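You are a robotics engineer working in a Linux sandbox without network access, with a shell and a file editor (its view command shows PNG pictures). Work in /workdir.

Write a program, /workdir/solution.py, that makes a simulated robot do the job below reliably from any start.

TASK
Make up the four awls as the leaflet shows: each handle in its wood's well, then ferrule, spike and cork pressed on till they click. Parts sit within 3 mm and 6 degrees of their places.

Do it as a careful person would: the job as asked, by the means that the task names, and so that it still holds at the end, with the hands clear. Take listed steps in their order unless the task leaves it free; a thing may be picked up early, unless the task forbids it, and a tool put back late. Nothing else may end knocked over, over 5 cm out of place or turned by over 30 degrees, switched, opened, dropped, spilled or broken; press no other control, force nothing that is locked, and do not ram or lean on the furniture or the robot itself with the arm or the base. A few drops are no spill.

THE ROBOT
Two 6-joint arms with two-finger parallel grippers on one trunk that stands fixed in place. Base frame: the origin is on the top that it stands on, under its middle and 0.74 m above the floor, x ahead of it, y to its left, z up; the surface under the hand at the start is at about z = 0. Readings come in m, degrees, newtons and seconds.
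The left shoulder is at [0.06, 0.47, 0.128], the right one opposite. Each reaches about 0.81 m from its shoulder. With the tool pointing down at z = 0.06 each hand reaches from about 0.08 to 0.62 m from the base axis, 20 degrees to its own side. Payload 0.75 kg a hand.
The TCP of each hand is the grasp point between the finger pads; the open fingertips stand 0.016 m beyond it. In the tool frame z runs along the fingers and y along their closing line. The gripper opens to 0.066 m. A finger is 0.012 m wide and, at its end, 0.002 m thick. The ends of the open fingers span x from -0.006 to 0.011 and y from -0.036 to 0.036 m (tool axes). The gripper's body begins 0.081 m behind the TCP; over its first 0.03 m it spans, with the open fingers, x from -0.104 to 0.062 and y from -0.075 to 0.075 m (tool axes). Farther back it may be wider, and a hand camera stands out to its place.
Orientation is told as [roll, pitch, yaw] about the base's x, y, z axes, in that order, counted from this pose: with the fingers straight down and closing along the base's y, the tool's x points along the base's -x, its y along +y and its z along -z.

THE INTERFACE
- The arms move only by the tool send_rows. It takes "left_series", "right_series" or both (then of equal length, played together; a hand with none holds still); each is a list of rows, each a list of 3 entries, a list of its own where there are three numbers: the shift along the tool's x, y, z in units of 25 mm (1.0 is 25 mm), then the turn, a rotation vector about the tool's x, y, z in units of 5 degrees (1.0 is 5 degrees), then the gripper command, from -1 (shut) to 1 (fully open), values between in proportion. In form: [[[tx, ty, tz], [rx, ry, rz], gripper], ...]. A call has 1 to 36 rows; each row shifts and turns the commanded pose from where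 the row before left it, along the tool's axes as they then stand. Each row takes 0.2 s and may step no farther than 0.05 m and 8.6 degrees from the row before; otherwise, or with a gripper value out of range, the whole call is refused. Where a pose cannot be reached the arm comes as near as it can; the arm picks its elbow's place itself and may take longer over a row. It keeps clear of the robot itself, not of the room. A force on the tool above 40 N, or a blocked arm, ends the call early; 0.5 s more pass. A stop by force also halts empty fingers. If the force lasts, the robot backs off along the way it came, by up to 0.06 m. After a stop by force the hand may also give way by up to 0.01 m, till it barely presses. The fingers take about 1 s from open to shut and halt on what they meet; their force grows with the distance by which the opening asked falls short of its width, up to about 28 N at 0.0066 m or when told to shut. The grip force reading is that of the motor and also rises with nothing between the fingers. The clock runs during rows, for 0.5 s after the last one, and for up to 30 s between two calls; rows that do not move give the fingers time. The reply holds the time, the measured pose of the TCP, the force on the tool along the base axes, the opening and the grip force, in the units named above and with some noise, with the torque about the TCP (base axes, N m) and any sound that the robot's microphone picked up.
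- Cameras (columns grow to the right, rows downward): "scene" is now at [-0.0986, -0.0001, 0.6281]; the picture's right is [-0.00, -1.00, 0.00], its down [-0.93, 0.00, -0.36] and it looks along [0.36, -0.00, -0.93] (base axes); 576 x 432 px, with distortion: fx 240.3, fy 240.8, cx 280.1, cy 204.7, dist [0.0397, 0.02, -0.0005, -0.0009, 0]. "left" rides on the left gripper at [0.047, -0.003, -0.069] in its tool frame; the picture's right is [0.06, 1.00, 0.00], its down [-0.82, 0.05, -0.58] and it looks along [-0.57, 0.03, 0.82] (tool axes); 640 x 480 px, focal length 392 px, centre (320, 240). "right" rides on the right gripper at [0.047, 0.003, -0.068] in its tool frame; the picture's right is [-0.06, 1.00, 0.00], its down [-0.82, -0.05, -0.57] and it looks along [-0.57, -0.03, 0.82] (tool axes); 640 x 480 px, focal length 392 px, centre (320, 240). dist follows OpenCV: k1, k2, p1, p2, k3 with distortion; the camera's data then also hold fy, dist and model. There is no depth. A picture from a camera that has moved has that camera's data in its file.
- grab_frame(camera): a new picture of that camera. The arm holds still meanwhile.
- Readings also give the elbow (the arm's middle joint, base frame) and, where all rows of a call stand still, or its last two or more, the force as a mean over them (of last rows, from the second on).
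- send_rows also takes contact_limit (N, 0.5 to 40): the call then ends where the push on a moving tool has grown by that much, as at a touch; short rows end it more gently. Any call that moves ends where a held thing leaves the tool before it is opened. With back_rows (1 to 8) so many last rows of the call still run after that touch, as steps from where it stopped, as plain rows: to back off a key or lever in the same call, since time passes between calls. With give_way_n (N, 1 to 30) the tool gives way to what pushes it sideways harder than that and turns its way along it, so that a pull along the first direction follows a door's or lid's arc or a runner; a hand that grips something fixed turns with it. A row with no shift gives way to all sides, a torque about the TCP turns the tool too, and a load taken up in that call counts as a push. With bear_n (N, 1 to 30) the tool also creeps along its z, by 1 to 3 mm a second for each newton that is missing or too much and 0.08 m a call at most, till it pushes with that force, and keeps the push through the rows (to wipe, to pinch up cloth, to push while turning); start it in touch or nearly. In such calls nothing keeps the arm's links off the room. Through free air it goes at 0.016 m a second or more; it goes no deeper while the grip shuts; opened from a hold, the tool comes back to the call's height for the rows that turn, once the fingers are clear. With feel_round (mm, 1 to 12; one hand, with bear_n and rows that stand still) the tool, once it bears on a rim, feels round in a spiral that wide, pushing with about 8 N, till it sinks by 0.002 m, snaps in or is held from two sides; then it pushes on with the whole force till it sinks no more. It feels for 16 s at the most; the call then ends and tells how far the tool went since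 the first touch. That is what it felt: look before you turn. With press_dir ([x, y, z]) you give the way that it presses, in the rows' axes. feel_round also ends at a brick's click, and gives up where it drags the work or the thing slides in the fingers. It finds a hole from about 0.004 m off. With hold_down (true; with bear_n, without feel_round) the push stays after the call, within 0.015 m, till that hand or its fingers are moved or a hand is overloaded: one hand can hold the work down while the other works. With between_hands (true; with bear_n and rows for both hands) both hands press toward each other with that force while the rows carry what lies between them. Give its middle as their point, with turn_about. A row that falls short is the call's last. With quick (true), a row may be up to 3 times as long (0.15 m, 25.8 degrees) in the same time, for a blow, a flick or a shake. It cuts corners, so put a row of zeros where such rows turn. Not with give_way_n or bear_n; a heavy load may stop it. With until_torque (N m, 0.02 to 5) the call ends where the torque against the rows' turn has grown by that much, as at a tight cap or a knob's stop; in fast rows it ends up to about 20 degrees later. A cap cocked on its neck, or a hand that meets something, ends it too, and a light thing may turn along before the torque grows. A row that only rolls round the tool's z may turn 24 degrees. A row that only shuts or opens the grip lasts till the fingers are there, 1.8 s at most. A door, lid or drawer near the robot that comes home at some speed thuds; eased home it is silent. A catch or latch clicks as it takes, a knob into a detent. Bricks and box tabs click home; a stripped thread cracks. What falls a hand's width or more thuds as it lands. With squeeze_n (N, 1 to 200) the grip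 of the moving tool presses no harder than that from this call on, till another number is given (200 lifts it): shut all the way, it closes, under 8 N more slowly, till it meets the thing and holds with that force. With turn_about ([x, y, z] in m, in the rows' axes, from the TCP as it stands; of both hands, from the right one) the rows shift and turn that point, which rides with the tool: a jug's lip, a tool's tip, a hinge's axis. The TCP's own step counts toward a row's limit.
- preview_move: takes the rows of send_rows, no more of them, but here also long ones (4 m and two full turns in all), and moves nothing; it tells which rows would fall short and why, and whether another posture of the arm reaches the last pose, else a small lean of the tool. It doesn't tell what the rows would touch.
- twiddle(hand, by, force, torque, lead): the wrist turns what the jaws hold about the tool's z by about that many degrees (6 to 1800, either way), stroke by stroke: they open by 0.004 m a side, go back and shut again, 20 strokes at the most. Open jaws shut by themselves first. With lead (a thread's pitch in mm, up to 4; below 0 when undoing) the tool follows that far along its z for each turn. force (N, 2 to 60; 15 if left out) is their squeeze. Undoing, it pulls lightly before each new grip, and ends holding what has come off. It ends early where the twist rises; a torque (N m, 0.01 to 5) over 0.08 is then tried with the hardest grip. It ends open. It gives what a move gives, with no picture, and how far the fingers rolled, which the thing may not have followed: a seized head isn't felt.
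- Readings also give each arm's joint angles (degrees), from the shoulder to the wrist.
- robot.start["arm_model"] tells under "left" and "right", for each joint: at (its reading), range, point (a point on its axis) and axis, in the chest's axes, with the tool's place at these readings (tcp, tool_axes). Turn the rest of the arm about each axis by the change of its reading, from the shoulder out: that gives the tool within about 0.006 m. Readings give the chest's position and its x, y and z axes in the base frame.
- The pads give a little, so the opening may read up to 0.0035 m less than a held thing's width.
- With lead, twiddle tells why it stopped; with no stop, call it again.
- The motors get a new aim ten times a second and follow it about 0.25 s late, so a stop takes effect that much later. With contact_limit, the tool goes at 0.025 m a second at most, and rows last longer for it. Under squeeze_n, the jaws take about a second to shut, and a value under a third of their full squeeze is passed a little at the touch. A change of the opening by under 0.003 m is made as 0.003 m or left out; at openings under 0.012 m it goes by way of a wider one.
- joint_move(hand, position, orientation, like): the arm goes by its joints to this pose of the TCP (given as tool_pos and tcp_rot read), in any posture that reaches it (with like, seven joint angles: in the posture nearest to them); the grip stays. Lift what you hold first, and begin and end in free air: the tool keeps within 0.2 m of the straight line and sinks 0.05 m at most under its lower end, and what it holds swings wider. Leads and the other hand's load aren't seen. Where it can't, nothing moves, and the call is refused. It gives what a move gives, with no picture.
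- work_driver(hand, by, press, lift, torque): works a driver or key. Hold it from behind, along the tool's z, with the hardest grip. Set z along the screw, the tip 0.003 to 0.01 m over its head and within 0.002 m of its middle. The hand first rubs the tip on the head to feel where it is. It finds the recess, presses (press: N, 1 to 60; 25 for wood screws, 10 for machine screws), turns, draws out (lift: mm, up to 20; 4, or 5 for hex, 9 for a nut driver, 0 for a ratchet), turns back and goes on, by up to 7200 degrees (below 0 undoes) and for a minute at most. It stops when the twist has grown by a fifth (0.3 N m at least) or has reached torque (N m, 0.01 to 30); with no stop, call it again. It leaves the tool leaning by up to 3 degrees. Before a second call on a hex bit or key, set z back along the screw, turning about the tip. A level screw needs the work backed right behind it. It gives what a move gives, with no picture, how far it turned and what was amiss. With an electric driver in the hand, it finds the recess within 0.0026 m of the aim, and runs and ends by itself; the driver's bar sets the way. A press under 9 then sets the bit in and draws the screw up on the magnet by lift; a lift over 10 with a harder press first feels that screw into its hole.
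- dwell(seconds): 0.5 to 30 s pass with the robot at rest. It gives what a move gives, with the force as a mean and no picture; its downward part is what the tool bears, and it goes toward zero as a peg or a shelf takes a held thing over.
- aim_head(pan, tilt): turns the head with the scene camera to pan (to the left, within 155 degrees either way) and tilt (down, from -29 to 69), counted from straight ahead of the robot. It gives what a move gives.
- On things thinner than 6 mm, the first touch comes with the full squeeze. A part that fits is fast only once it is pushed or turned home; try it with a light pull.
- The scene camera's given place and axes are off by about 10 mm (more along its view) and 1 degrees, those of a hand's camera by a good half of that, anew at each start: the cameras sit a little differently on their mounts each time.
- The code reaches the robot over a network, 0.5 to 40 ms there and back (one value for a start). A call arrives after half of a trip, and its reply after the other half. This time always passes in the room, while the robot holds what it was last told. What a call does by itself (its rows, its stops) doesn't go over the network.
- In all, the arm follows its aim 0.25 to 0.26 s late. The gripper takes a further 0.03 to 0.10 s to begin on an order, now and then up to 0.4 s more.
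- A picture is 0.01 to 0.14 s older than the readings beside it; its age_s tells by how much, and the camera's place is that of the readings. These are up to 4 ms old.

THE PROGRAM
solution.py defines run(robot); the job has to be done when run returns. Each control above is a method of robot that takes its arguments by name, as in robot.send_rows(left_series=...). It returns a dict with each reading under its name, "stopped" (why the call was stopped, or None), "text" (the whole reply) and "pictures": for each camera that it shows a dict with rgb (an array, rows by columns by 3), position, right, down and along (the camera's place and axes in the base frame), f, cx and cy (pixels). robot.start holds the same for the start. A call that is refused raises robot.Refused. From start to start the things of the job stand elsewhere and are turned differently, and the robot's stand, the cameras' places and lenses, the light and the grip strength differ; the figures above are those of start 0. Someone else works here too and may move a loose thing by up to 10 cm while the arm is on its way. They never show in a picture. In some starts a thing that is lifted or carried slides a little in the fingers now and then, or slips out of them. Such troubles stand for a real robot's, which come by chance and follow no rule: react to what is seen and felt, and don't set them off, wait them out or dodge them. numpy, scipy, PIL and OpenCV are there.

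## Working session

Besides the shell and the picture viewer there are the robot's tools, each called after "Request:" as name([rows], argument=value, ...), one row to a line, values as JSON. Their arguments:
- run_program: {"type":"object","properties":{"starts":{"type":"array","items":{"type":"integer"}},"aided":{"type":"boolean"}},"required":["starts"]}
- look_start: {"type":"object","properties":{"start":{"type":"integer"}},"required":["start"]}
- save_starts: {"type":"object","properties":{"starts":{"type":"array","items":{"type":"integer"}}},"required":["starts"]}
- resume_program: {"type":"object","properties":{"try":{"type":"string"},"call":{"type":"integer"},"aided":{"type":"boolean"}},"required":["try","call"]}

Start 0 reads:
t: 0.0
left_tool_pos: [0.3379, 0.1073, 0.22]
left_tcp_rot: [0.7, 0.5, -0.1]
left_force: [0.0, -0.8, 0.9]
left_wrist_torque: [-0.02, 0.01, 0.02]
left_opening: 0.066
left_finger_force: 0.0
left_joint angles: [52.6, 20.7, 0.0, 63.2, 0.0, 97.0, 52.5]
left_elbow: [0.1581, 0.342, 0.3878]
right_tool_pos: [0.3719, -0.1914, 0.221]
right_tcp_rot: [-0.5, 0.5, 0.0]
right_force: [0.5, 0.9, -0.5]
right_wrist_torque: [0.0, 0.01, 0.01]
right_opening: 0.066
right_finger_force: 0.1
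right_joint angles: [41.8, 12.1, 0.0, 75.7, 0.0, 93.0, 41.7]
right_elbow: [0.15, -0.3889, 0.4088]
chest position: [-0.0001, -0.0002, 0.1281]
chest axes: [[1.0, 0.0, 0.0], [0.0, 1.0, 0.0], [0.0, 0.0, 1.0]]
head pan, tilt: [-0.1, 68.8]
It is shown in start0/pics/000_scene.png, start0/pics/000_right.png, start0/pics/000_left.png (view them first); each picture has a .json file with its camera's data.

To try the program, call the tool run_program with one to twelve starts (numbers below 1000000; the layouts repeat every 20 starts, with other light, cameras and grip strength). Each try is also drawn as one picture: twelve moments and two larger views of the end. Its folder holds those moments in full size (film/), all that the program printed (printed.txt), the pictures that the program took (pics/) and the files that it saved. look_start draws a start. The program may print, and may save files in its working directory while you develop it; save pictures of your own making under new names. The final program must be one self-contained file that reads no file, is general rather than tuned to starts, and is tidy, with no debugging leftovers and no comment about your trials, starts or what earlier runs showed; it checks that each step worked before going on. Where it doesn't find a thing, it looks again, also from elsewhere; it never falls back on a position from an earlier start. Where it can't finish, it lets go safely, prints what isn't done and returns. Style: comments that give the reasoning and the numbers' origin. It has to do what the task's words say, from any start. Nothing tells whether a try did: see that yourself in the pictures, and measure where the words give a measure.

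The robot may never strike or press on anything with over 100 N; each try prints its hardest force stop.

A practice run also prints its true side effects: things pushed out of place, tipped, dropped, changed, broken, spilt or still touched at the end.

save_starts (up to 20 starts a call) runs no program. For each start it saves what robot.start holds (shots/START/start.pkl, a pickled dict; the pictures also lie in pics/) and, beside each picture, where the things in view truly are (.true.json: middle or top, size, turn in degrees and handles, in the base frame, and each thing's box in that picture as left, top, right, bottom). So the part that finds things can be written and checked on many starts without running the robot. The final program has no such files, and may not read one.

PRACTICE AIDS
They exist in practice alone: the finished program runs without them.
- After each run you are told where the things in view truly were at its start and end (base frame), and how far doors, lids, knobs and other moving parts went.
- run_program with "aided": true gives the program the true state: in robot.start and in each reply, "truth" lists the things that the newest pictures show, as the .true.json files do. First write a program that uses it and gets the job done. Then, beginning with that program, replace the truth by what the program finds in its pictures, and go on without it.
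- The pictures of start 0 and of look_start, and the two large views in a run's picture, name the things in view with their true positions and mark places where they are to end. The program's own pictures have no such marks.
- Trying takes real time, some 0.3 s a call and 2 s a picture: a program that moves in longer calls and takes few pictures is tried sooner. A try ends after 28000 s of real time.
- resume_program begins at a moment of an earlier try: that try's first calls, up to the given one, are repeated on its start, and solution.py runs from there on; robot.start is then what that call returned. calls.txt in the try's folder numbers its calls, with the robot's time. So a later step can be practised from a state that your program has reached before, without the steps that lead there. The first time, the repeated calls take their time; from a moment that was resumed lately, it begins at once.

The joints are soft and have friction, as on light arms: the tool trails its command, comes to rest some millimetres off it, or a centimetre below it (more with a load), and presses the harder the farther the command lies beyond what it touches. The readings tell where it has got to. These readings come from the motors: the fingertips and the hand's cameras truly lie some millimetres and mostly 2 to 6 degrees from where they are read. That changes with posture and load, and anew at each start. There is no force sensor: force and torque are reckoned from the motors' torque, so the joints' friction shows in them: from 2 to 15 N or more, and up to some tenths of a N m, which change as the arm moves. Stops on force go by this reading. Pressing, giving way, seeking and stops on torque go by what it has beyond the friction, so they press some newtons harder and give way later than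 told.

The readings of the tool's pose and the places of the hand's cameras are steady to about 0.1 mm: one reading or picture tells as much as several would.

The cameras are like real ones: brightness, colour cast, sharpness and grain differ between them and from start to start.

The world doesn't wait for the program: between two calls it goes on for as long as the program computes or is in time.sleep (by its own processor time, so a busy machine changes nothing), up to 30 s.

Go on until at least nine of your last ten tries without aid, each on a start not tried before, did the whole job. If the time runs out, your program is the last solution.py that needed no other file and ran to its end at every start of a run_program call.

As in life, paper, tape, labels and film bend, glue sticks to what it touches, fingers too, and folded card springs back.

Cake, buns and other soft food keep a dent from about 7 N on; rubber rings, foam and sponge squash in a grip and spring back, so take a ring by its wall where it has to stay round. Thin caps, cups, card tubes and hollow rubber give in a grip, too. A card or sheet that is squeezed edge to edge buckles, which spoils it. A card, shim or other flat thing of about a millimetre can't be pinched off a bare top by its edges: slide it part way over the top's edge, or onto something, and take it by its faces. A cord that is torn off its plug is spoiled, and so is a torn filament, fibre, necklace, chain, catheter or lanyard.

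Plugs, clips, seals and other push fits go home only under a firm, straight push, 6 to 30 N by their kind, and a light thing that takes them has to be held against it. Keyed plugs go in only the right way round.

```bash
cd /workdir; ls -laR . | head -50; cat start0/pics/*.json; nproc; free -g; python -c "import cv2, scipy, numpy; print(cv2.__version__, scipy.__version__, numpy.__version__)"
```

```text
.:
total 16
drwxr-xr-x  4 agent agent 4096 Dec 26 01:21 .
drwxr-xr-x 22 root  root  4096 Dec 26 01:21 ..
drwxr-xr-x  2 agent agent 4096 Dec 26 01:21 pics
drwxr-xr-x  3 agent agent 4096 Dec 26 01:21 start0

./pics:
total 8
drwxr-xr-x 2 agent agent 4096 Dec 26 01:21 .
drwxr-xr-x 4 agent agent 4096 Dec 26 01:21 ..

./start0:
total 12
drwxr-xr-x 3 agent agent 4096 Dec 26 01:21 .
drwxr-xr-x 4 agent agent 4096 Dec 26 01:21 ..
drwxr-xr-x 2 agent agent 4096 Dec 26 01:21 pics

./start0/pics:
total 1052
drwxr-xr-x 2 agent agent   4096 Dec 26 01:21 .
drwxr-xr-x 3 agent agent   4096 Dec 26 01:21 ..
-rw-r--r-- 1 agent agent    198 Jan  1  1970 000_left.json
-rw-r--r-- 1 agent agent 325917 Jan  1  1970 000_left.png
-rw-r--r-- 1 agent agent    199 Jan  1  1970 000_right.json
-rw-r--r-- 1 agent agent 428970 Jan  1  1970 000_right.png
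-rw-r--r-- 1 agent agent    273 Jan  1  1970 000_scene.json
-rw-r--r-- 1 agent agent 295923 Jan  1  1970 000_scene.png
{"position": [0.2924, 0.1036, 0.2889], "right": [-0.0585, 0.9982, 0.0115], "down": [0.8218, 0.0416, 0.5684], "along": [0.5668, 0.0427, -0.8227], "f": 391.8, "cx": 320.0, "cy": 240.0, "age_s": 0.023}{"position": [0.3246, -0.1876, 0.29], "right": [0.0596, 0.9982, -0.0105], "down": [0.8221, -0.0431, 0.5677], "along": [0.5661, -0.0424, -0.8232], "f": 391.8, "cx": 320.0, "cy": 240.0, "age_s": 0.017}{"position": [-0.0986, -0.0001, 0.6281], "right": [-0.0013, -1.0, 0.0], "down": [-0.932, 0.0012, -0.3624], "along": [0.3624, -0.0005, -0.932], "f": 240.3, "cx": 280.1, "cy": 204.7, "fy": 240.8, "dist": [0.0397, 0.02, -0.0005, -0.0009, 0], "model": "radial", "age_s": 0.015}2
               total        used        free      shared  buff/cache   available
Mem:               3           0           3           0           0           3
Swap:              0           0           0
4.12.0 1.16.1 2.3.5
```

View /workdir/start0/pics/000_scene.png

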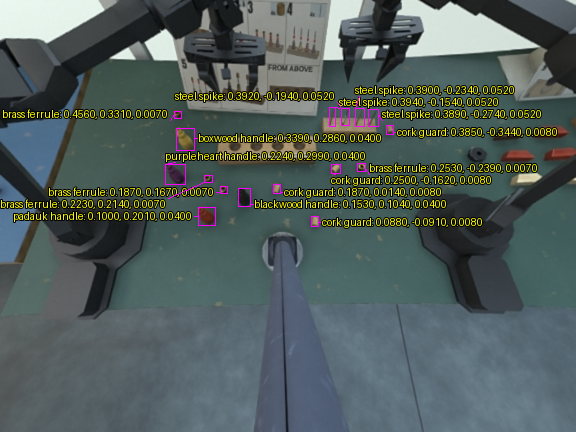

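View /workdir/start0/pics/000_right.png

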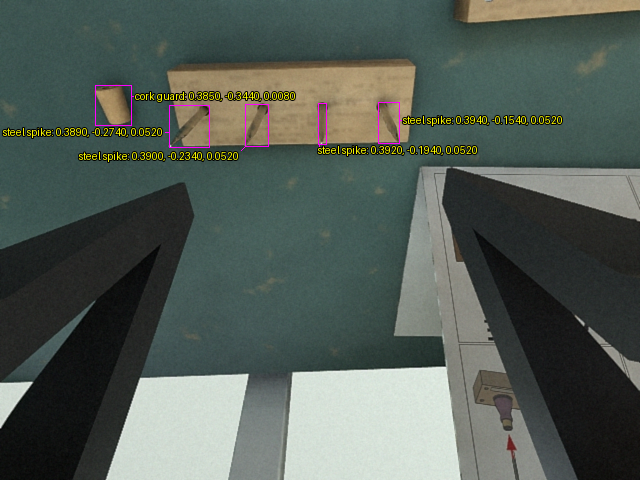

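View /workdir/start0/pics/000_left.png

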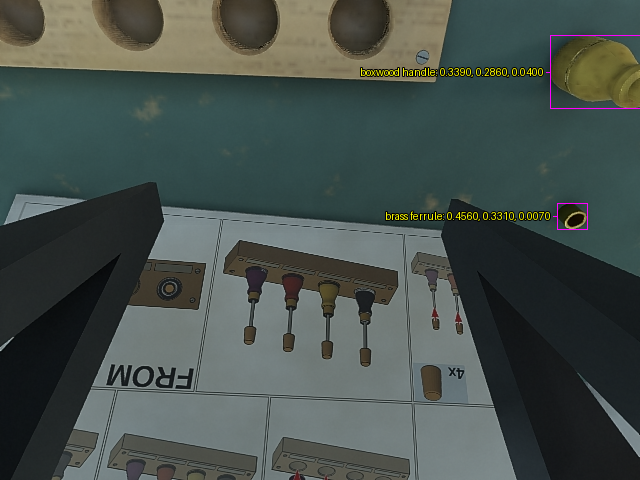

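Request:
save_starts(starts=[0,1,2,3,4,5,6,7,8,9,10,11,12,13,14,15,16,17,18,19])

```text
shots/0: start.pkl, pics/000_scene.true.json, pics/000_right.true.json, pics/000_left.true.json
shots/1: start.pkl, pics/000_scene.true.json, pics/000_right.true.json, pics/000_left.true.json
shots/2: start.pkl, pics/000_scene.true.json, pics/000_right.true.json, pics/000_left.true.json
shots/3: start.pkl, pics/000_scene.true.json, pics/000_right.true.json, pics/000_left.true.json
shots/4: start.pkl, pics/000_scene.true.json, pics/000_right.true.json, pics/000_left.true.json
shots/5: start.pkl, pics/000_scene.true.json, pics/000_right.true.json, pics/000_left.true.json
shots/6: start.pkl, pics/000_scene.true.json, pics/000_right.true.json, pics/000_left.true.json
shots/7: start.pkl, pics/000_scene.true.json, pics/000_right.true.json, pics/000_left.true.json
shots/8: start.pkl, pics/000_scene.true.json, pics/000_right.true.json, pics/000_left.true.json
shots/9: start.pkl, pics/000_scene.true.json, pics/000_right.true.json, pics/000_left.true.json
shots/10: start.pkl, pics/000_scene.true.json, pics/000_right.true.json, pics/000_left.true.json
shots/11: start.pkl, pics/000_scene.true.json, pics/000_right.true.json, pics/000_left.true.json
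shots/12: start.pkl, pics/000_scene.true.json, pics/000_right.true.json, pics/000_left.true.json
shots/13: start.pkl, pics/000_scene.true.json, pics/000_right.true.json, pics/000_left.true.json
shots/14: start.pkl, pics/000_scene.true.json, pics/000_right.true.json, pics/000_left.true.json
shots/15: start.pkl, pics/000_scene.true.json, pics/000_right.true.json, pics/000_left.true.json
shots/16: start.pkl, pics/000_scene.true.json, pics/000_right.true.json, pics/000_left.true.json
shots/17: start.pkl, pics/000_scene.true.json, pics/000_right.true.json, pics/000_left.true.json
shots/18: start.pkl, pics/000_scene.true.json, pics/000_right.true.json, pics/000_left.true.json
shots/19: start.pkl, pics/000_scene.true.json, pics/000_right.true.json, pics/000_left.true.json
```

Request:
look_start(start=1)

```text
t: 0.0
left_tool_pos: [0.3292, 0.1308, 0.221]
left_tcp_rot: [0.5, 0.5, 0.0]
left_force: [0.7, -0.9, -0.1]
left_wrist_torque: [0.01, -0.01, -0.01]
left_opening: 0.066
left_finger_force: 0.0
left_joint angles: [51.5, 15.2, 0.0, 71.2, 0.1, 94.3, 51.5]
left_elbow: [0.145, 0.363, 0.402]
right_tool_pos: [0.3664, -0.2019, 0.2211]
right_tcp_rot: [-0.5, 0.5, 0.1]
right_force: [0.4, 0.3, -0.4]
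right_wrist_torque: [-0.03, 0.0, 0.0]
right_opening: 0.066
right_finger_force: 0.1
right_joint angles: [41.2, 9.8, 0.0, 78.8, 0.0, 92.1, 41.1]
right_elbow: [0.1421, -0.3979, 0.4139]
chest position: [-0.0001, -0.0001, 0.128]
chest axes: [[1.0, 0.0, 0.0], [0.0, 1.0, 0.0], [0.0, 0.0, 1.0]]
head pan, tilt: [9.7, 52.4]
pictures: runs/002_start1/pics/000_scene.png, runs/002_start1/pics/000_right.png, runs/002_start1/pics/000_left.png
```

```bash
cd /workdir; ls -R shots/0 runs; cat shots/0/pics/000_scene.true.json; echo; cat shots/0/pics/000_left.true.json; python -c "
import pickle
s=pickle.load(open('shots/0/start.pkl','rb'))
for k,v in s.items():
    if k=='pictures':
        for c,p in v.items(): print(c,{a:(b if a!='rgb' else b.shape) for a,b in p.items()})
    else: print(k,':',v)
"
```

```text
runs:
002_start1

runs/002_start1:
pics

runs/002_start1/pics:
000_left.json
000_left.png
000_right.json
000_right.png
000_scene.json
000_scene.png

shots/0:
pics
start.pkl

shots/0/pics:
000_left.json
000_left.png
000_left.true.json
000_right.json
000_right.png
000_right.true.json
000_scene.json
000_scene.png
000_scene.true.json
{"time_s": 0.0, "things": [{"name": "blackwood handle", "centre": [0.153, 0.104, 0.04], "size": [0.034, 0.034, 0.08], "yaw": 146.0, "tilt": 0, "foot_top_z": [0.0, 0.08], "box": [238, 188, 250, 206]}, {"name": "boxwood handle", "centre": [0.339, 0.286, 0.04], "size": [0.034, 0.034, 0.08], "yaw": 69.0, "tilt": 0, "foot_top_z": [0.0, 0.08], "box": [176, 128, 194, 150]}, {"name": "padauk handle", "centre": [0.1, 0.201, 0.04], "size": [0.034, 0.034, 0.08], "yaw": -155.0, "tilt": 0, "foot_top_z": [0.0, 0.08], "box": [198, 207, 215, 225]}, {"name": "purpleheart handle", "centre": [0.224, 0.299, 0.04], "size": [0.034, 0.034, 0.08], "yaw": 80.0, "tilt": 0, "foot_top_z":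 [0.0, 0.08], "box": [165, 164, 185, 184]}, {"name": "brass ferrule", "centre": [0.456, 0.331, 0.007], "size": [0.016, 0.016, 0.014], "yaw": -29.0, "tilt": 0, "foot_top_z": [0.0, 0.014], "box": [174, 111, 181, 118]}, {"name": "steel spike", "centre": [0.394, -0.154, 0.052], "size": [0.005, 0.005, 0.092], "yaw": 87.0, "tilt": 0, "foot_top_z": [0.006, 0.098], "box": [329, 107, 335, 126]}, {"name": "cork guard", "centre": [0.25, -0.162, 0.008], "size": [0.017, 0.017, 0.024], "yaw": -45.0, "tilt": 91, "foot_top_z": [0.0, 0.017], "box": [331, 164, 340, 173]}, {"name": "brass ferrule", "centre": [0.187, 0.167, 0.007], "size": [0.016, 0.016, 0.014], "yaw": -120.0, "tilt": 0, "foot_top_z": [0.0, 0.014], "box": [220, 186, 227, 193]}, {"name": "steel spike", "centre": [0.392, -0.194, 0.052], "size": [0.005, 0.005, 0.092], "yaw": 87.0, "tilt": 0, "foot_top_z": [0.006, 0.098], "box": [341, 108, 349, 125]}, {"name": "cork guard", "centre": [0.385, -0.344, 0.008], "size": [0.017, 0.017, 0.024], "yaw": 2.0, "tilt": 91, "foot_top_z": [0.0, 0.017], "box": [386, 125, 393, 134]}, {"name": "brass ferrule", "centre": [0.223, 0.214, 0.007], "size": [0.016, 0.016, 0.014], "yaw": -41.0, "tilt": 0, "foot_top_z": [0.0, 0.014], "box": [204, 175, 212, 182]}, {"name": "steel spike", "centre": [0.39, -0.234, 0.052], "size": [0.005, 0.005, 0.092], "yaw": 87.0, "tilt": 0, "foot_top_z": [0.006, 0.098], "box": [355, 108, 364, 126]}, {"name": "cork guard", "centre": [0.088, -0.091, 0.008], "size": [0.017, 0.017, 0.024], "yaw": -7.0, "tilt": 91, "foot_top_z": [0.0, 0.017], "box": [311, 216, 318, 226]}, {"name": "brass ferrule", "centre": [0.253, -0.239, 0.007], "size": [0.016, 0.016, 0.014], "yaw": 32.0, "tilt": 0, "foot_top_z": [0.0, 0.014], "box": [357, 163, 365, 171]}, {"name": "steel spike", "centre":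 [0.389, -0.274, 0.052], "size": [0.005, 0.005, 0.092], "yaw": 87.0, "tilt": 0, "foot_top_z": [0.006, 0.098], "box": [368, 109, 378, 126]}, {"name": "cork guard", "centre": [0.187, 0.014, 0.008], "size": [0.017, 0.017, 0.024], "yaw": 167.0, "tilt": 91, "foot_top_z": [0.0, 0.017], "box": [273, 184, 280, 193]}]}
{"time_s": 0.0, "things": [{"name": "blackwood handle", "centre": [0.153, 0.104, 0.04], "size": [0.034, 0.034, 0.08], "yaw": 146.0, "tilt": 0, "foot_top_z": [0.0, 0.08]}, {"name": "boxwood handle", "centre": [0.339, 0.286, 0.04], "size": [0.034, 0.034, 0.08], "yaw": 69.0, "tilt": 0, "foot_top_z": [0.0, 0.08], "box": [550, 35, 640, 108]}, {"name": "padauk handle", "centre": [0.1, 0.201, 0.04], "size": [0.034, 0.034, 0.08], "yaw": -155.0, "tilt": 0, "foot_top_z": [0.0, 0.08]}, {"name": "purpleheart handle", "centre": [0.224, 0.299, 0.04], "size": [0.034, 0.034, 0.08], "yaw": 80.0, "tilt": 0, "foot_top_z": [0.0, 0.08]}, {"name": "brass ferrule", "centre": [0.456, 0.331, 0.007], "size": [0.016, 0.016, 0.014], "yaw": -29.0, "tilt": 0, "foot_top_z": [0.0, 0.014], "box": [557, 203, 587, 229]}, {"name": "steel spike", "centre": [0.394, -0.154, 0.052], "size": [0.005, 0.005, 0.092], "yaw": 87.0, "tilt": 0, "foot_top_z": [0.006, 0.098]}, {"name": "cork guard", "centre": [0.25, -0.162, 0.008], "size": [0.017, 0.017, 0.024], "yaw": -45.0, "tilt": 91, "foot_top_z": [0.0, 0.017]}, {"name": "brass ferrule", "centre": [0.187, 0.167, 0.007], "size": [0.016, 0.016, 0.014], "yaw": -120.0, "tilt": 0, "foot_top_z": [0.0, 0.014]}, {"name": "steel spike", "centre": [0.392, -0.194, 0.052], "size": [0.005, 0.005, 0.092], "yaw": 87.0, "tilt": 0, "foot_top_z": [0.006, 0.098]}, {"name": "cork guard", "centre": [0.385, -0.344, 0.008], "size": [0.017, 0.017, 0.024], "yaw": 2.0, "tilt": 91, "foot_top_z":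 [0.0, 0.017]}, {"name": "brass ferrule", "centre": [0.223, 0.214, 0.007], "size": [0.016, 0.016, 0.014], "yaw": -41.0, "tilt": 0, "foot_top_z": [0.0, 0.014]}, {"name": "steel spike", "centre": [0.39, -0.234, 0.052], "size": [0.005, 0.005, 0.092], "yaw": 87.0, "tilt": 0, "foot_top_z": [0.006, 0.098]}, {"name": "cork guard", "centre": [0.088, -0.091, 0.008], "size": [0.017, 0.017, 0.024], "yaw": -7.0, "tilt": 91, "foot_top_z": [0.0, 0.017]}, {"name": "brass ferrule", "centre": [0.253, -0.239, 0.007], "size": [0.016, 0.016, 0.014], "yaw": 32.0, "tilt": 0, "foot_top_z": [0.0, 0.014]}, {"name": "steel spike", "centre": [0.389, -0.274, 0.052], "size": [0.005, 0.005, 0.092], "yaw": 87.0, "tilt": 0, "foot_top_z": [0.006, 0.098]}, {"name": "cork guard", "centre": [0.187, 0.014, 0.008], "size": [0.017, 0.017, 0.024], "yaw": 167.0, "tilt": 91, "foot_top_z": [0.0, 0.017]}]}stopped : None
text : t: 0.0
left_tool_pos: [0.3379, 0.1073, 0.22]
left_tcp_rot: [0.7, 0.5, -0.1]
left_force: [0.0, -0.8, 0.9]
left_wrist_torque: [-0.02, 0.01, 0.02]
left_opening: 0.066
left_finger_force: 0.0
left_joint angles: [52.6, 20.7, 0.0, 63.2, 0.0, 97.0, 52.5]
left_elbow: [0.1581, 0.342, 0.3878]
right_tool_pos: [0.3719, -0.1914, 0.221]
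right_tcp_rot: [-0.5, 0.5, 0.0]
right_force: [0.5, 0.9, -0.5]
right_wrist_torque: [0.0, 0.01, 0.01]
right_opening: 0.066
right_finger_force: 0.1
right_joint angles: [41.8, 12.1, 0.0, 75.7, 0.0, 93.0, 41.7]
right_elbow: [0.15, -0.3889, 0.4088]
chest position: [-0.0001, -0.0002, 0.1281]
chest axes: [[1.0, 0.0, 0.0], [0.0, 1.0, 0.0], [0.0, 0.0, 1.0]]
head pan, tilt: [-0.1, 68.8]
t : 0.0
left_tool_pos : [0.3379, 0.1073, 0.22]
left_tcp_rot : [0.7, 0.5, -0.1]
left_force : [0.0, -0.8, 0.9]
left_wrist_torque : [-0.02, 0.01, 0.02]
left_opening : 0.066
left_finger_force : 0.0
left_joint angles : [52.6, 20.7, 0.0, 63.2, 0.0, 97.0, 52.5]
left_elbow : [0.1581, 0.342, 0.3878]
right_tool_pos : [0.3719, -0.1914, 0.221]
right_tcp_rot : [-0.5, 0.5, 0.0]
right_force : [0.5, 0.9, -0.5]
right_wrist_torque : [0.0, 0.01, 0.01]
right_opening : 0.066
right_finger_force : 0.1
right_joint angles : [41.8, 12.1, 0.0, 75.7, 0.0, 93.0, 41.7]
right_elbow : [0.15, -0.3889, 0.4088]
chest position : [-0.0001, -0.0002, 0.1281]
chest axes : [[1.0, 0.0, 0.0], [0.0, 1.0, 0.0], [0.0, 0.0, 1.0]]
head pan, tilt : [-0.1, 68.8]
scene {'position': array([-9.860e-02, -1.000e-04,  6.281e-01]), 'right': array([-0.0013, -1.    ,  0.    ]), 'down': array([-0.932 ,  0.0012, -0.3624]), 'along': array([ 3.624e-01, -5.000e-04, -9.320e-01]), 'f': 240.3, 'cx': 280.1, 'cy': 204.7, 'fy': 240.8, 'dist': array([ 0.0397,  0.02  , -0.0005, -0.0009,  0.    ]), 'model': 'radial', 'age_s': 0.015, 'rgb': (432, 576, 3)}
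right {'position': array([ 0.3246, -0.1876,  0.29  ]), 'right': array([ 0.0596,  0.9982, -0.0105]), 'down': array([ 0.8221, -0.0431,  0.5677]), 'along': array([ 0.5661, -0.0424, -0.8232]), 'f': 391.8, 'cx': 320.0, 'cy': 240.0, 'age_s': 0.017, 'rgb': (480, 640, 3)}
left {'position': array([0.2924, 0.1036, 0.2889]), 'right': array([-0.0585,  0.9982,  0.0115]), 'down': array([0.8218, 0.0416, 0.5684]), 'along': array([ 0.5668,  0.0427, -0.8227]), 'f': 391.8, 'cx': 320.0, 'cy': 240.0, 'age_s': 0.023, 'rgb': (480, 640, 3)}
arm_model : {'left': {'at': [52.57, 20.69, 0.0, 63.16, -0.02, 96.99, 52.46], 'range': [[-175.0, 175.0], [-104.0, 70.0], [0.0, 0.0], [2.0, 178.0], [-175.0, 175.0], [-105.0, 126.0], [-175.0, 175.0]], 'point': [[0.06, 0.47, -0.048], [0.06, 0.47, 0.0], [0.06, 0.47, 0.0], [0.1583, 0.3416, 0.2596], [0.2791, 0.1837, 0.2811], [0.3396, 0.1047, 0.2918], [0.3387, 0.106, 0.187]], 'axis': [[0.0, 0.0, -1.0], [0.7941, 0.6078, 0.0], [0.0, 0.0, 0.0], [0.7941, 0.6078, 0.0], [-0.6043, 0.7895, -0.1071], [0.7941, 0.6078, 0.0003], [0.0087, -0.0119, 0.9999]], 'slides': [False, False, False, False, False, False, False], 'tcp': [0.3379, 0.1071, 0.092], 'tool_axes': [[-1.0, 0.0011, 0.0079], [0.0012, 0.9999, 0.0119], [-0.0079, 0.0119, -0.9999]]}, 'right': {'at': [41.77, 12.06, 0.0, 75.68, -0.01, 93.02, 41.69], 'range': [[-175.0, 175.0], [-104.0, 70.0], [0.0, 0.0], [2.0, 178.0], [-175.0, 175.0], [-105.0, 126.0], [-175.0, 175.0]], 'point': [[0.06, -0.47, -0.048], [0.06, -0.47, 0.0], [0.06, -0.47, 0.0], [0.1502, -0.3894, 0.281], [0.2992, -0.2563, 0.2888], [0.3738, -0.1897, 0.2928], [0.3727, -0.1907, 0.1881]], 'axis': [[0.0, 0.0, 1.0], [-0.6662, 0.7458, 0.0], [0.0, 0.0, 0.0], [-0.6662, 0.7458, 0.0], [0.7452, 0.6656, 0.0394], [-0.6662, 0.7458, -0.0002], [-0.0098, -0.009, -0.9999]], 'slides':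 [False, False, False, False, False, False, False], 'tcp': [0.3719, -0.1915, 0.0931], 'tool_axes': [[-1.0, -0.0005, 0.009], [-0.0006, 1.0, -0.009], [-0.009, -0.009, -0.9999]]}}
```

View /workdir/runs/002_start1/pics/000_scene.png

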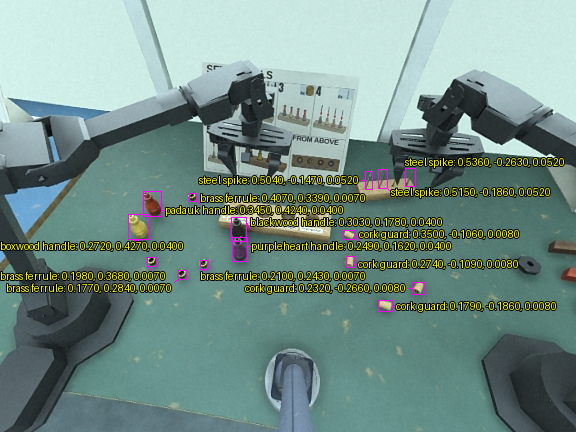

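```bash
cd /workdir; mkdir -p v; cat > montage.py <<'E'
import cv2,sys,numpy as np
def montage(ims,cols,size=None):
    if size: ims=[cv2.resize(i,size,interpolation=cv2.INTER_AREA if size[0]<i.shape[1] else cv2.INTER_CUBIC) for i in ims]
    h=max(i.shape[0] for i in ims); w=max(i.shape[1] for i in ims)
    rows=(len(ims)+cols-1)//cols
    out=np.zeros((rows*h,cols*w,3),np.uint8)
    for k,i in enumerate(ims):
        out[k//cols*h:k//cols*h+i.shape[0],k%cols*w:k%cols*w+i.shape[1]]=i
    return out
E
python -c "
from montage import *
import pickle
for g in range(2):
    ims=[]
    for s in range(g*10,g*10+10):
        d=pickle.load(open(f'shots/{s}/start.pkl','rb'))
        im=d['pictures']['scene']['rgb'][:,:,::-1].copy()
        cv2.putText(im,str(s),(5,25),0,0.8,(0,0,255),2)
        ims.append(im)
    cv2.imwrite(f'v/m{g}.png',montage(ims,3))
import json
for s in range(20):
    d=pickle.load(open(f'shots/{s}/start.pkl','rb'))
    T=json.load(open(f'shots/{s}/pics/000_scene.true.json'))['things']
    print(s,d['head pan, tilt'],d['left_tool_pos'],d['right_tool_pos'],d['pictures']['scene']['position'],len(T))
    for n in ['handle','ferrule','spike','cork']:
        print('   ',n,[(t['name'][:3] if n=='handle' else '',)+tuple(t['centre'][:2])+((t['tilt'],) if t['tilt'] not in(0,91) else ()) for t in T if n in t['name']])
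"
```

```text
0 [-0.1, 68.8] [0.3379, 0.1073, 0.22] [0.3719, -0.1914, 0.221] [-9.860e-02 -1.000e-04  6.281e-01] 16
    handle [('bla', 0.153, 0.104), ('box', 0.339, 0.286), ('pad', 0.1, 0.201), ('pur', 0.224, 0.299)]
    ferrule [('', 0.456, 0.331), ('', 0.187, 0.167), ('', 0.223, 0.214), ('', 0.253, -0.239)]
    spike [('', 0.394, -0.154), ('', 0.392, -0.194), ('', 0.39, -0.234), ('', 0.389, -0.274)]
    cork [('', 0.25, -0.162), ('', 0.385, -0.344), ('', 0.088, -0.091), ('', 0.187, 0.014)]
1 [9.7, 52.4] [0.3292, 0.1308, 0.221] [0.3664, -0.2019, 0.2211] [-0.0773  0.0141  0.6489] 16
    handle [('bla', 0.303, 0.178), ('box', 0.272, 0.427), ('pad', 0.345, 0.424), ('pur', 0.249, 0.162)]
    ferrule [('', 0.198, 0.368), ('', 0.21, 0.243), ('', 0.407, 0.339), ('', 0.177, 0.284)]
    spike [('', 0.504, -0.147), ('', 0.515, -0.186), ('', 0.525, -0.225), ('', 0.536, -0.263)]
    cork [('', 0.179, -0.186), ('', 0.232, -0.266), ('', 0.35, -0.106), ('', 0.274, -0.109)]
2 [-2.8, 66.7] [0.3477, 0.0691, 0.2198] [0.2923, -0.2004, 0.2843] [-0.0956 -0.0032  0.6303] 16
    handle [('bla', 0.162, 0.32), ('box', 0.313, 0.064), ('pad', 0.095, 0.012), ('pur', 0.002, 0.2)]
    ferrule [('', 0.282, -0.105), ('', 0.271, 0.216), ('', 0.09, -0.072), ('', 0.176, 0.173)]
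    spike [('', 0.311, -0.225), ('', 0.312, -0.265), ('', 0.312, -0.305), ('', 0.313, -0.345)]
    cork [('', 0.32, 0.008), ('', 0.218, -0.412), ('', 0.302, -0.167), ('', 0.238, -0.191)]
3 [14.2, 62.4] [0.3197, 0.1532, 0.221] [0.3223, -0.1469, 0.2212] [-0.0913  0.0174  0.6354] 16
    handle [('bla', 0.253, 0.304), ('box', 0.363, 0.345), ('pad', 0.276, 0.431), ('pur', 0.335, 0.027)]
    ferrule [('', 0.338, 0.184), ('', 0.333, 0.425), ('', 0.147, -0.017), ('', 0.029, 0.229)]
    spike [('', 0.375, -0.125), ('', 0.366, -0.164), ('', 0.357, -0.203), ('', 0.348, -0.242)]
    cork [('', 0.238, -0.122), ('', 0.129, 0.092), ('', 0.371, -0.066), ('', 0.179, -0.277)]
4 [1.1, 68.8] [0.3508, 0.2285, 0.2431] [0.2889, -0.0174, 0.2194] [-0.0986  0.0012  0.6281] 16
    handle [('bla', 0.371, 0.37), ('box', 0.172, 0.138), ('pad', 0.015, 0.144), ('pur', 0.295, 0.307)]
    ferrule [('', 0.377, 0.074), ('', 0.178, -0.029), ('', 0.311, 0.367), ('', 0.134, 0.286)]
    spike [('', 0.227, -0.166), ('', 0.222, -0.205), ('', 0.217, -0.245), ('', 0.212, -0.285)]
    cork [('', 0.039, -0.21), ('', 0.282, -0.123), ('', 0.383, 0.121), ('', 0.349, -0.043)]
5 [-2.2, 57.9] [0.3351, 0.114, 0.2202] [0.3041, -0.1817, 0.2841] [-0.083  -0.003   0.6413] 16
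    handle [('bla', 0.187, 0.273), ('box', 0.231, 0.01), ('pad', 0.446, 0.432), ('pur', 0.393, 0.293)]
    ferrule [('', 0.464, 0.246), ('', 0.363, 0.225), ('', 0.278, 0.127), ('', 0.438, 0.03)]
    spike [('', 0.417, -0.28), ('', 0.419, -0.32), ('', 0.421, -0.36), ('', 0.422, -0.4)]
    cork [('', 0.11, -0.152), ('', 0.482, -0.086), ('', 0.316, -0.2), ('', 0.263, -0.257)]
6 [-1.4, 61.1] [0.317, 0.1581, 0.2209] [0.3377, -0.1064, 0.22] [-0.0873 -0.0018  0.6371] 16
    handle [('bla', 0.443, 0.298), ('box', 0.36, -0.116), ('pad', 0.085, 0.029), ('pur', 0.164, 0.342)]
    ferrule [('', 0.182, 0.234), ('', 0.118, 0.193), ('', 0.181, 0.167), ('', 0.351, 0.117)]
    spike [('', 0.211, -0.251), ('', 0.197, -0.288), ('', 0.183, -0.326), ('', 0.169, -0.363)]
    cork [('', 0.31, 0.034), ('', 0.174, -0.091), ('', 0.141, -0.136), ('', 0.349, -0.174)]
7 [12.2, 60.5] [0.3254, 0.1402, 0.2205] [0.3721, -0.1906, 0.2204] [-0.0829  0.0165  0.6287] 16
    handle [('bla', 0.106, 0.21), ('box', 0.233, 0.41), ('pad', 0.358, 0.32), ('pur', 0.258, 0.346)]
    ferrule [('', 0.182, 0.078), ('', 0.053, 0.21), ('', 0.049, 0.064), ('', 0.391, 0.17)]
    spike [('', 0.371, -0.07), ('', 0.354, -0.106), ('', 0.337, -0.143), ('', 0.32, -0.179)]
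    cork [('', 0.325, -0.313), ('', 0.282, -0.25), ('', 0.332, -0.001), ('', 0.35, -0.242)]
8 [7.1, 61.7] [0.3007, 0.2919, 0.3121] [0.3455, -0.0783, 0.2201] [-0.0886  0.0089  0.6364] 16
    handle [('bla', 0.212, 0.452), ('box', 0.216, 0.185), ('pad', 0.365, 0.143), ('pur', 0.311, 0.299)]
    ferrule [('', 0.395, 0.067), ('', 0.051, 0.201), ('', 0.122, 0.061), ('', 0.234, 0.132)]
    spike [('', 0.384, -0.151), ('', 0.398, -0.189), ('', 0.411, -0.226), ('', 0.424, -0.264)]
    cork [('', 0.433, 0.194), ('', 0.317, -0.094), ('', 0.19, -0.363), ('', 0.438, 0.049)]
9 [7.9, 59.3] [0.3257, 0.1401, 0.2213] [0.3231, -0.1442, 0.2658] [-0.0836  0.0105  0.6362] 16
    handle [('bla', 0.402, 0.29), ('box', 0.153, 0.329), ('pad', 0.244, 0.329), ('pur', 0.46, 0.075)]
    ferrule [('', 0.46, 0.393), ('', 0.152, 0.07), ('', 0.18, 0.114), ('', 0.436, 0.236)]
    spike [('', 0.458, -0.167), ('', 0.44, -0.203), ('', 0.422, -0.239), ('', 0.404, -0.274)]
    cork [('', 0.124, -0.199), ('', 0.559, -0.313), ('', 0.225, -0.096), ('', 0.493, -0.009)]
10 [5.4, 56.1] [0.3418, 0.2417, 0.2572] [0.2831, -0.0648, 0.2512] [-0.0811  0.0075  0.6437] 16
    handle [('bla', 0.211, 0.146), ('box', 0.349, 0.279), ('pad', 0.212, 0.236), ('pur', 0.19, 0.412)]
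    ferrule [('', 0.381, 0.053), ('', 0.401, 0.175), ('', 0.458, 0.383), ('', 0.367, -0.169)]
    spike [('', 0.235, -0.174), ('', 0.247, -0.212), ('', 0.259, -0.25), ('', 0.271, -0.289)]
    cork [('', 0.259, -0.041), ('', 0.42, -0.106), ('', 0.207, 0.076), ('', 0.34, -0.34)]
11 [4.8, 56.6] [0.3221, 0.148, 0.221] [0.3273, -0.1358, 0.2211] [-0.0816  0.0067  0.643 ] 16
    handle [('bla', 0.282, 0.265), ('box', 0.442, 0.33), ('pad', 0.189, 0.314), ('pur', 0.473, 0.15)]
    ferrule [('', 0.277, 0.132), ('', 0.281, 0.06), ('', 0.266, 0.441), ('', 0.44, 0.053)]
    spike [('', 0.439, -0.166), ('', 0.428, -0.204), ('', 0.418, -0.243), ('', 0.408, -0.282)]
    cork [('', 0.19, 0.069), ('', 0.35, -0.332), ('', 0.418, -0.095), ('', 0.246, -0.021)]
12 [8.8, 57.4] [0.3131, 0.1653, 0.2859] [0.3494, -0.0596, 0.2188] [-0.0833  0.0118  0.6418] 16
    handle [('bla', 0.555, 0.361), ('box', 0.204, 0.206), ('pad', 0.336, 0.469), ('pur', 0.226, 0.374)]
    ferrule [('', 0.153, 0.291), ('', 0.365, 0.32), ('', 0.272, -0.048), ('', 0.307, 0.408)]
    spike [('', 0.381, -0.082), ('', 0.376, -0.121), ('', 0.371, -0.161), ('', 0.366, -0.201)]
    cork [('', 0.225, -0.189), ('', 0.198, -0.104), ('', 0.137, -0.024), ('', 0.186, -0.274)]
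13 [6.0, 63.5] [0.3211, 0.1503, 0.2206] [0.3247, -0.1417, 0.221] [-0.0912  0.0072  0.6341] 16
    handle [('bla', 0.132, 0.093), ('box', 0.364, -0.016), ('pad', 0.195, 0.157), ('pur', 0.263, 0.296)]
    ferrule [('', 0.179, -0.126), ('', 0.355, 0.105), ('', 0.092, 0.192), ('', 0.336, -0.138)]
    spike [('', 0.244, -0.205), ('', 0.243, -0.245), ('', 0.243, -0.285), ('', 0.242, -0.325)]
    cork [('', 0.153, 0.008), ('', 0.346, -0.088), ('', 0.145, -0.339), ('', 0.14, -0.041)]
14 [5.2, 56.0] [0.343, 0.0884, 0.2194] [0.3094, -0.1725, 0.2822] [-0.0809  0.0072  0.6438] 16
    handle [('bla', 0.318, 0.258), ('box', 0.452, -0.081), ('pad', 0.384, 0.182), ('pur', 0.284, 0.419)]
    ferrule [('', 0.426, -0.018), ('', 0.445, 0.06), ('', 0.16, 0.096), ('', 0.483, 0.133)]
    spike [('', 0.328, -0.255), ('', 0.308, -0.289), ('', 0.288, -0.324), ('', 0.268, -0.358)]
    cork [('', 0.137, -0.123), ('', 0.492, -0.193), ('', 0.469, -0.132), ('', 0.555, -0.385)]
15 [7.2, 66.5] [0.3509, 0.0511, 0.2193] [0.3445, -0.2373, 0.2218] [-0.0956  0.0082  0.6307] 16
    handle [('bla', 0.173, 0.084), ('box', 0.293, 0.333), ('pad', 0.212, 0.407), ('pur', 0.218, 0.274)]
    ferrule [('', 0.217, 0.225), ('', 0.466, 0.249), ('', 0.193, 0.178), ('', 0.215, -0.086)]
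    spike [('', 0.334, -0.186), ('', 0.35, -0.222), ('', 0.366, -0.259), ('', 0.382, -0.296)]
    cork [('', 0.087, -0.267), ('', 0.091, -0.107), ('', 0.267, -0.269), ('', 0.215, -0.163)]
16 [6.2, 67.8] [0.3327, 0.2546, 0.2672] [0.3531, -0.0324, 0.2195] [-0.0975  0.0068  0.6291] 16
    handle [('bla', 0.282, 0.337), ('box', 0.185, 0.175), ('pad', 0.308, 0.442), ('pur', 0.342, 0.147)]
    ferrule [('', 0.371, 0.244), ('', 0.202, 0.334), ('', 0.107, 0.153), ('', 0.321, -0.078)]
    spike [('', 0.344, -0.177), ('', 0.328, -0.214), ('', 0.313, -0.251), ('', 0.297, -0.288)]
    cork [('', 0.346, -0.037), ('', 0.207, 0.081), ('', -0.003, -0.212)]
17 [-1.8, 56.5] [0.2905, 0.0006, 0.2197] [0.2906, -0.3012, 0.2972] [-0.0812 -0.0026  0.6431] 16
    handle [('bla', 0.268, -0.02), ('box', 0.157, 0.172), ('pad', 0.342, 0.2), ('pur', 0.221, 0.355)]
    ferrule [('', 0.472, 0.089), ('', 0.264, 0.056), ('', 0.447, -0.139), ('', 0.22, -0.014)]
    spike [('', 0.37, -0.292), ('', 0.396, -0.323), ('', 0.421, -0.354), ('', 0.447, -0.385)]
    cork [('', 0.134, -0.248), ('', 0.202, -0.1), ('', 0.124, -0.322), ('', 0.311, -0.198)]
18 [-1.3, 65.0] [0.3451, 0.2374, 0.2436] [0.3304, -0.127, 0.2211] [-0.0929 -0.0016  0.6323] 16
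    handle [('bla', 0.418, 0.41), ('box', 0.273, 0.134), ('pad', 0.204, 0.238), ('pur', 0.135, 0.082)]
    ferrule [('', 0.39, 0.254), ('', 0.404, 0.361), ('', 0.328, 0.286), ('', 0.233, -0.245)]
    spike [('', 0.314, -0.239), ('', 0.326, -0.277), ('', 0.339, -0.315), ('', 0.352, -0.352)]
    cork [('', 0.253, 0.215), ('', 0.541, -0.355), ('', 0.228, 0.008), ('', 0.099, -0.091)]
19 [5.2, 65.4] [0.327, 0.1368, 0.2211] [0.318, -0.156, 0.2581] [-0.0938  0.0059  0.6318] 16
    handle [('bla', 0.356, 0.257), ('box', 0.111, 0.132), ('pad', 0.204, 0.366), ('pur', 0.146, 0.058)]
    ferrule [('', 0.053, 0.321), ('', 0.141, -0.154), ('', 0.372, 0.106), ('', 0.343, -0.218)]
    spike [('', 0.367, -0.04), ('', 0.345, -0.074), ('', 0.324, -0.107), ('', 0.302, -0.141)]
    cork [('', 0.084, -0.21), ('', 0.351, 0.149), ('', 0.033, -0.291), ('', 0.187, -0.096)]
```

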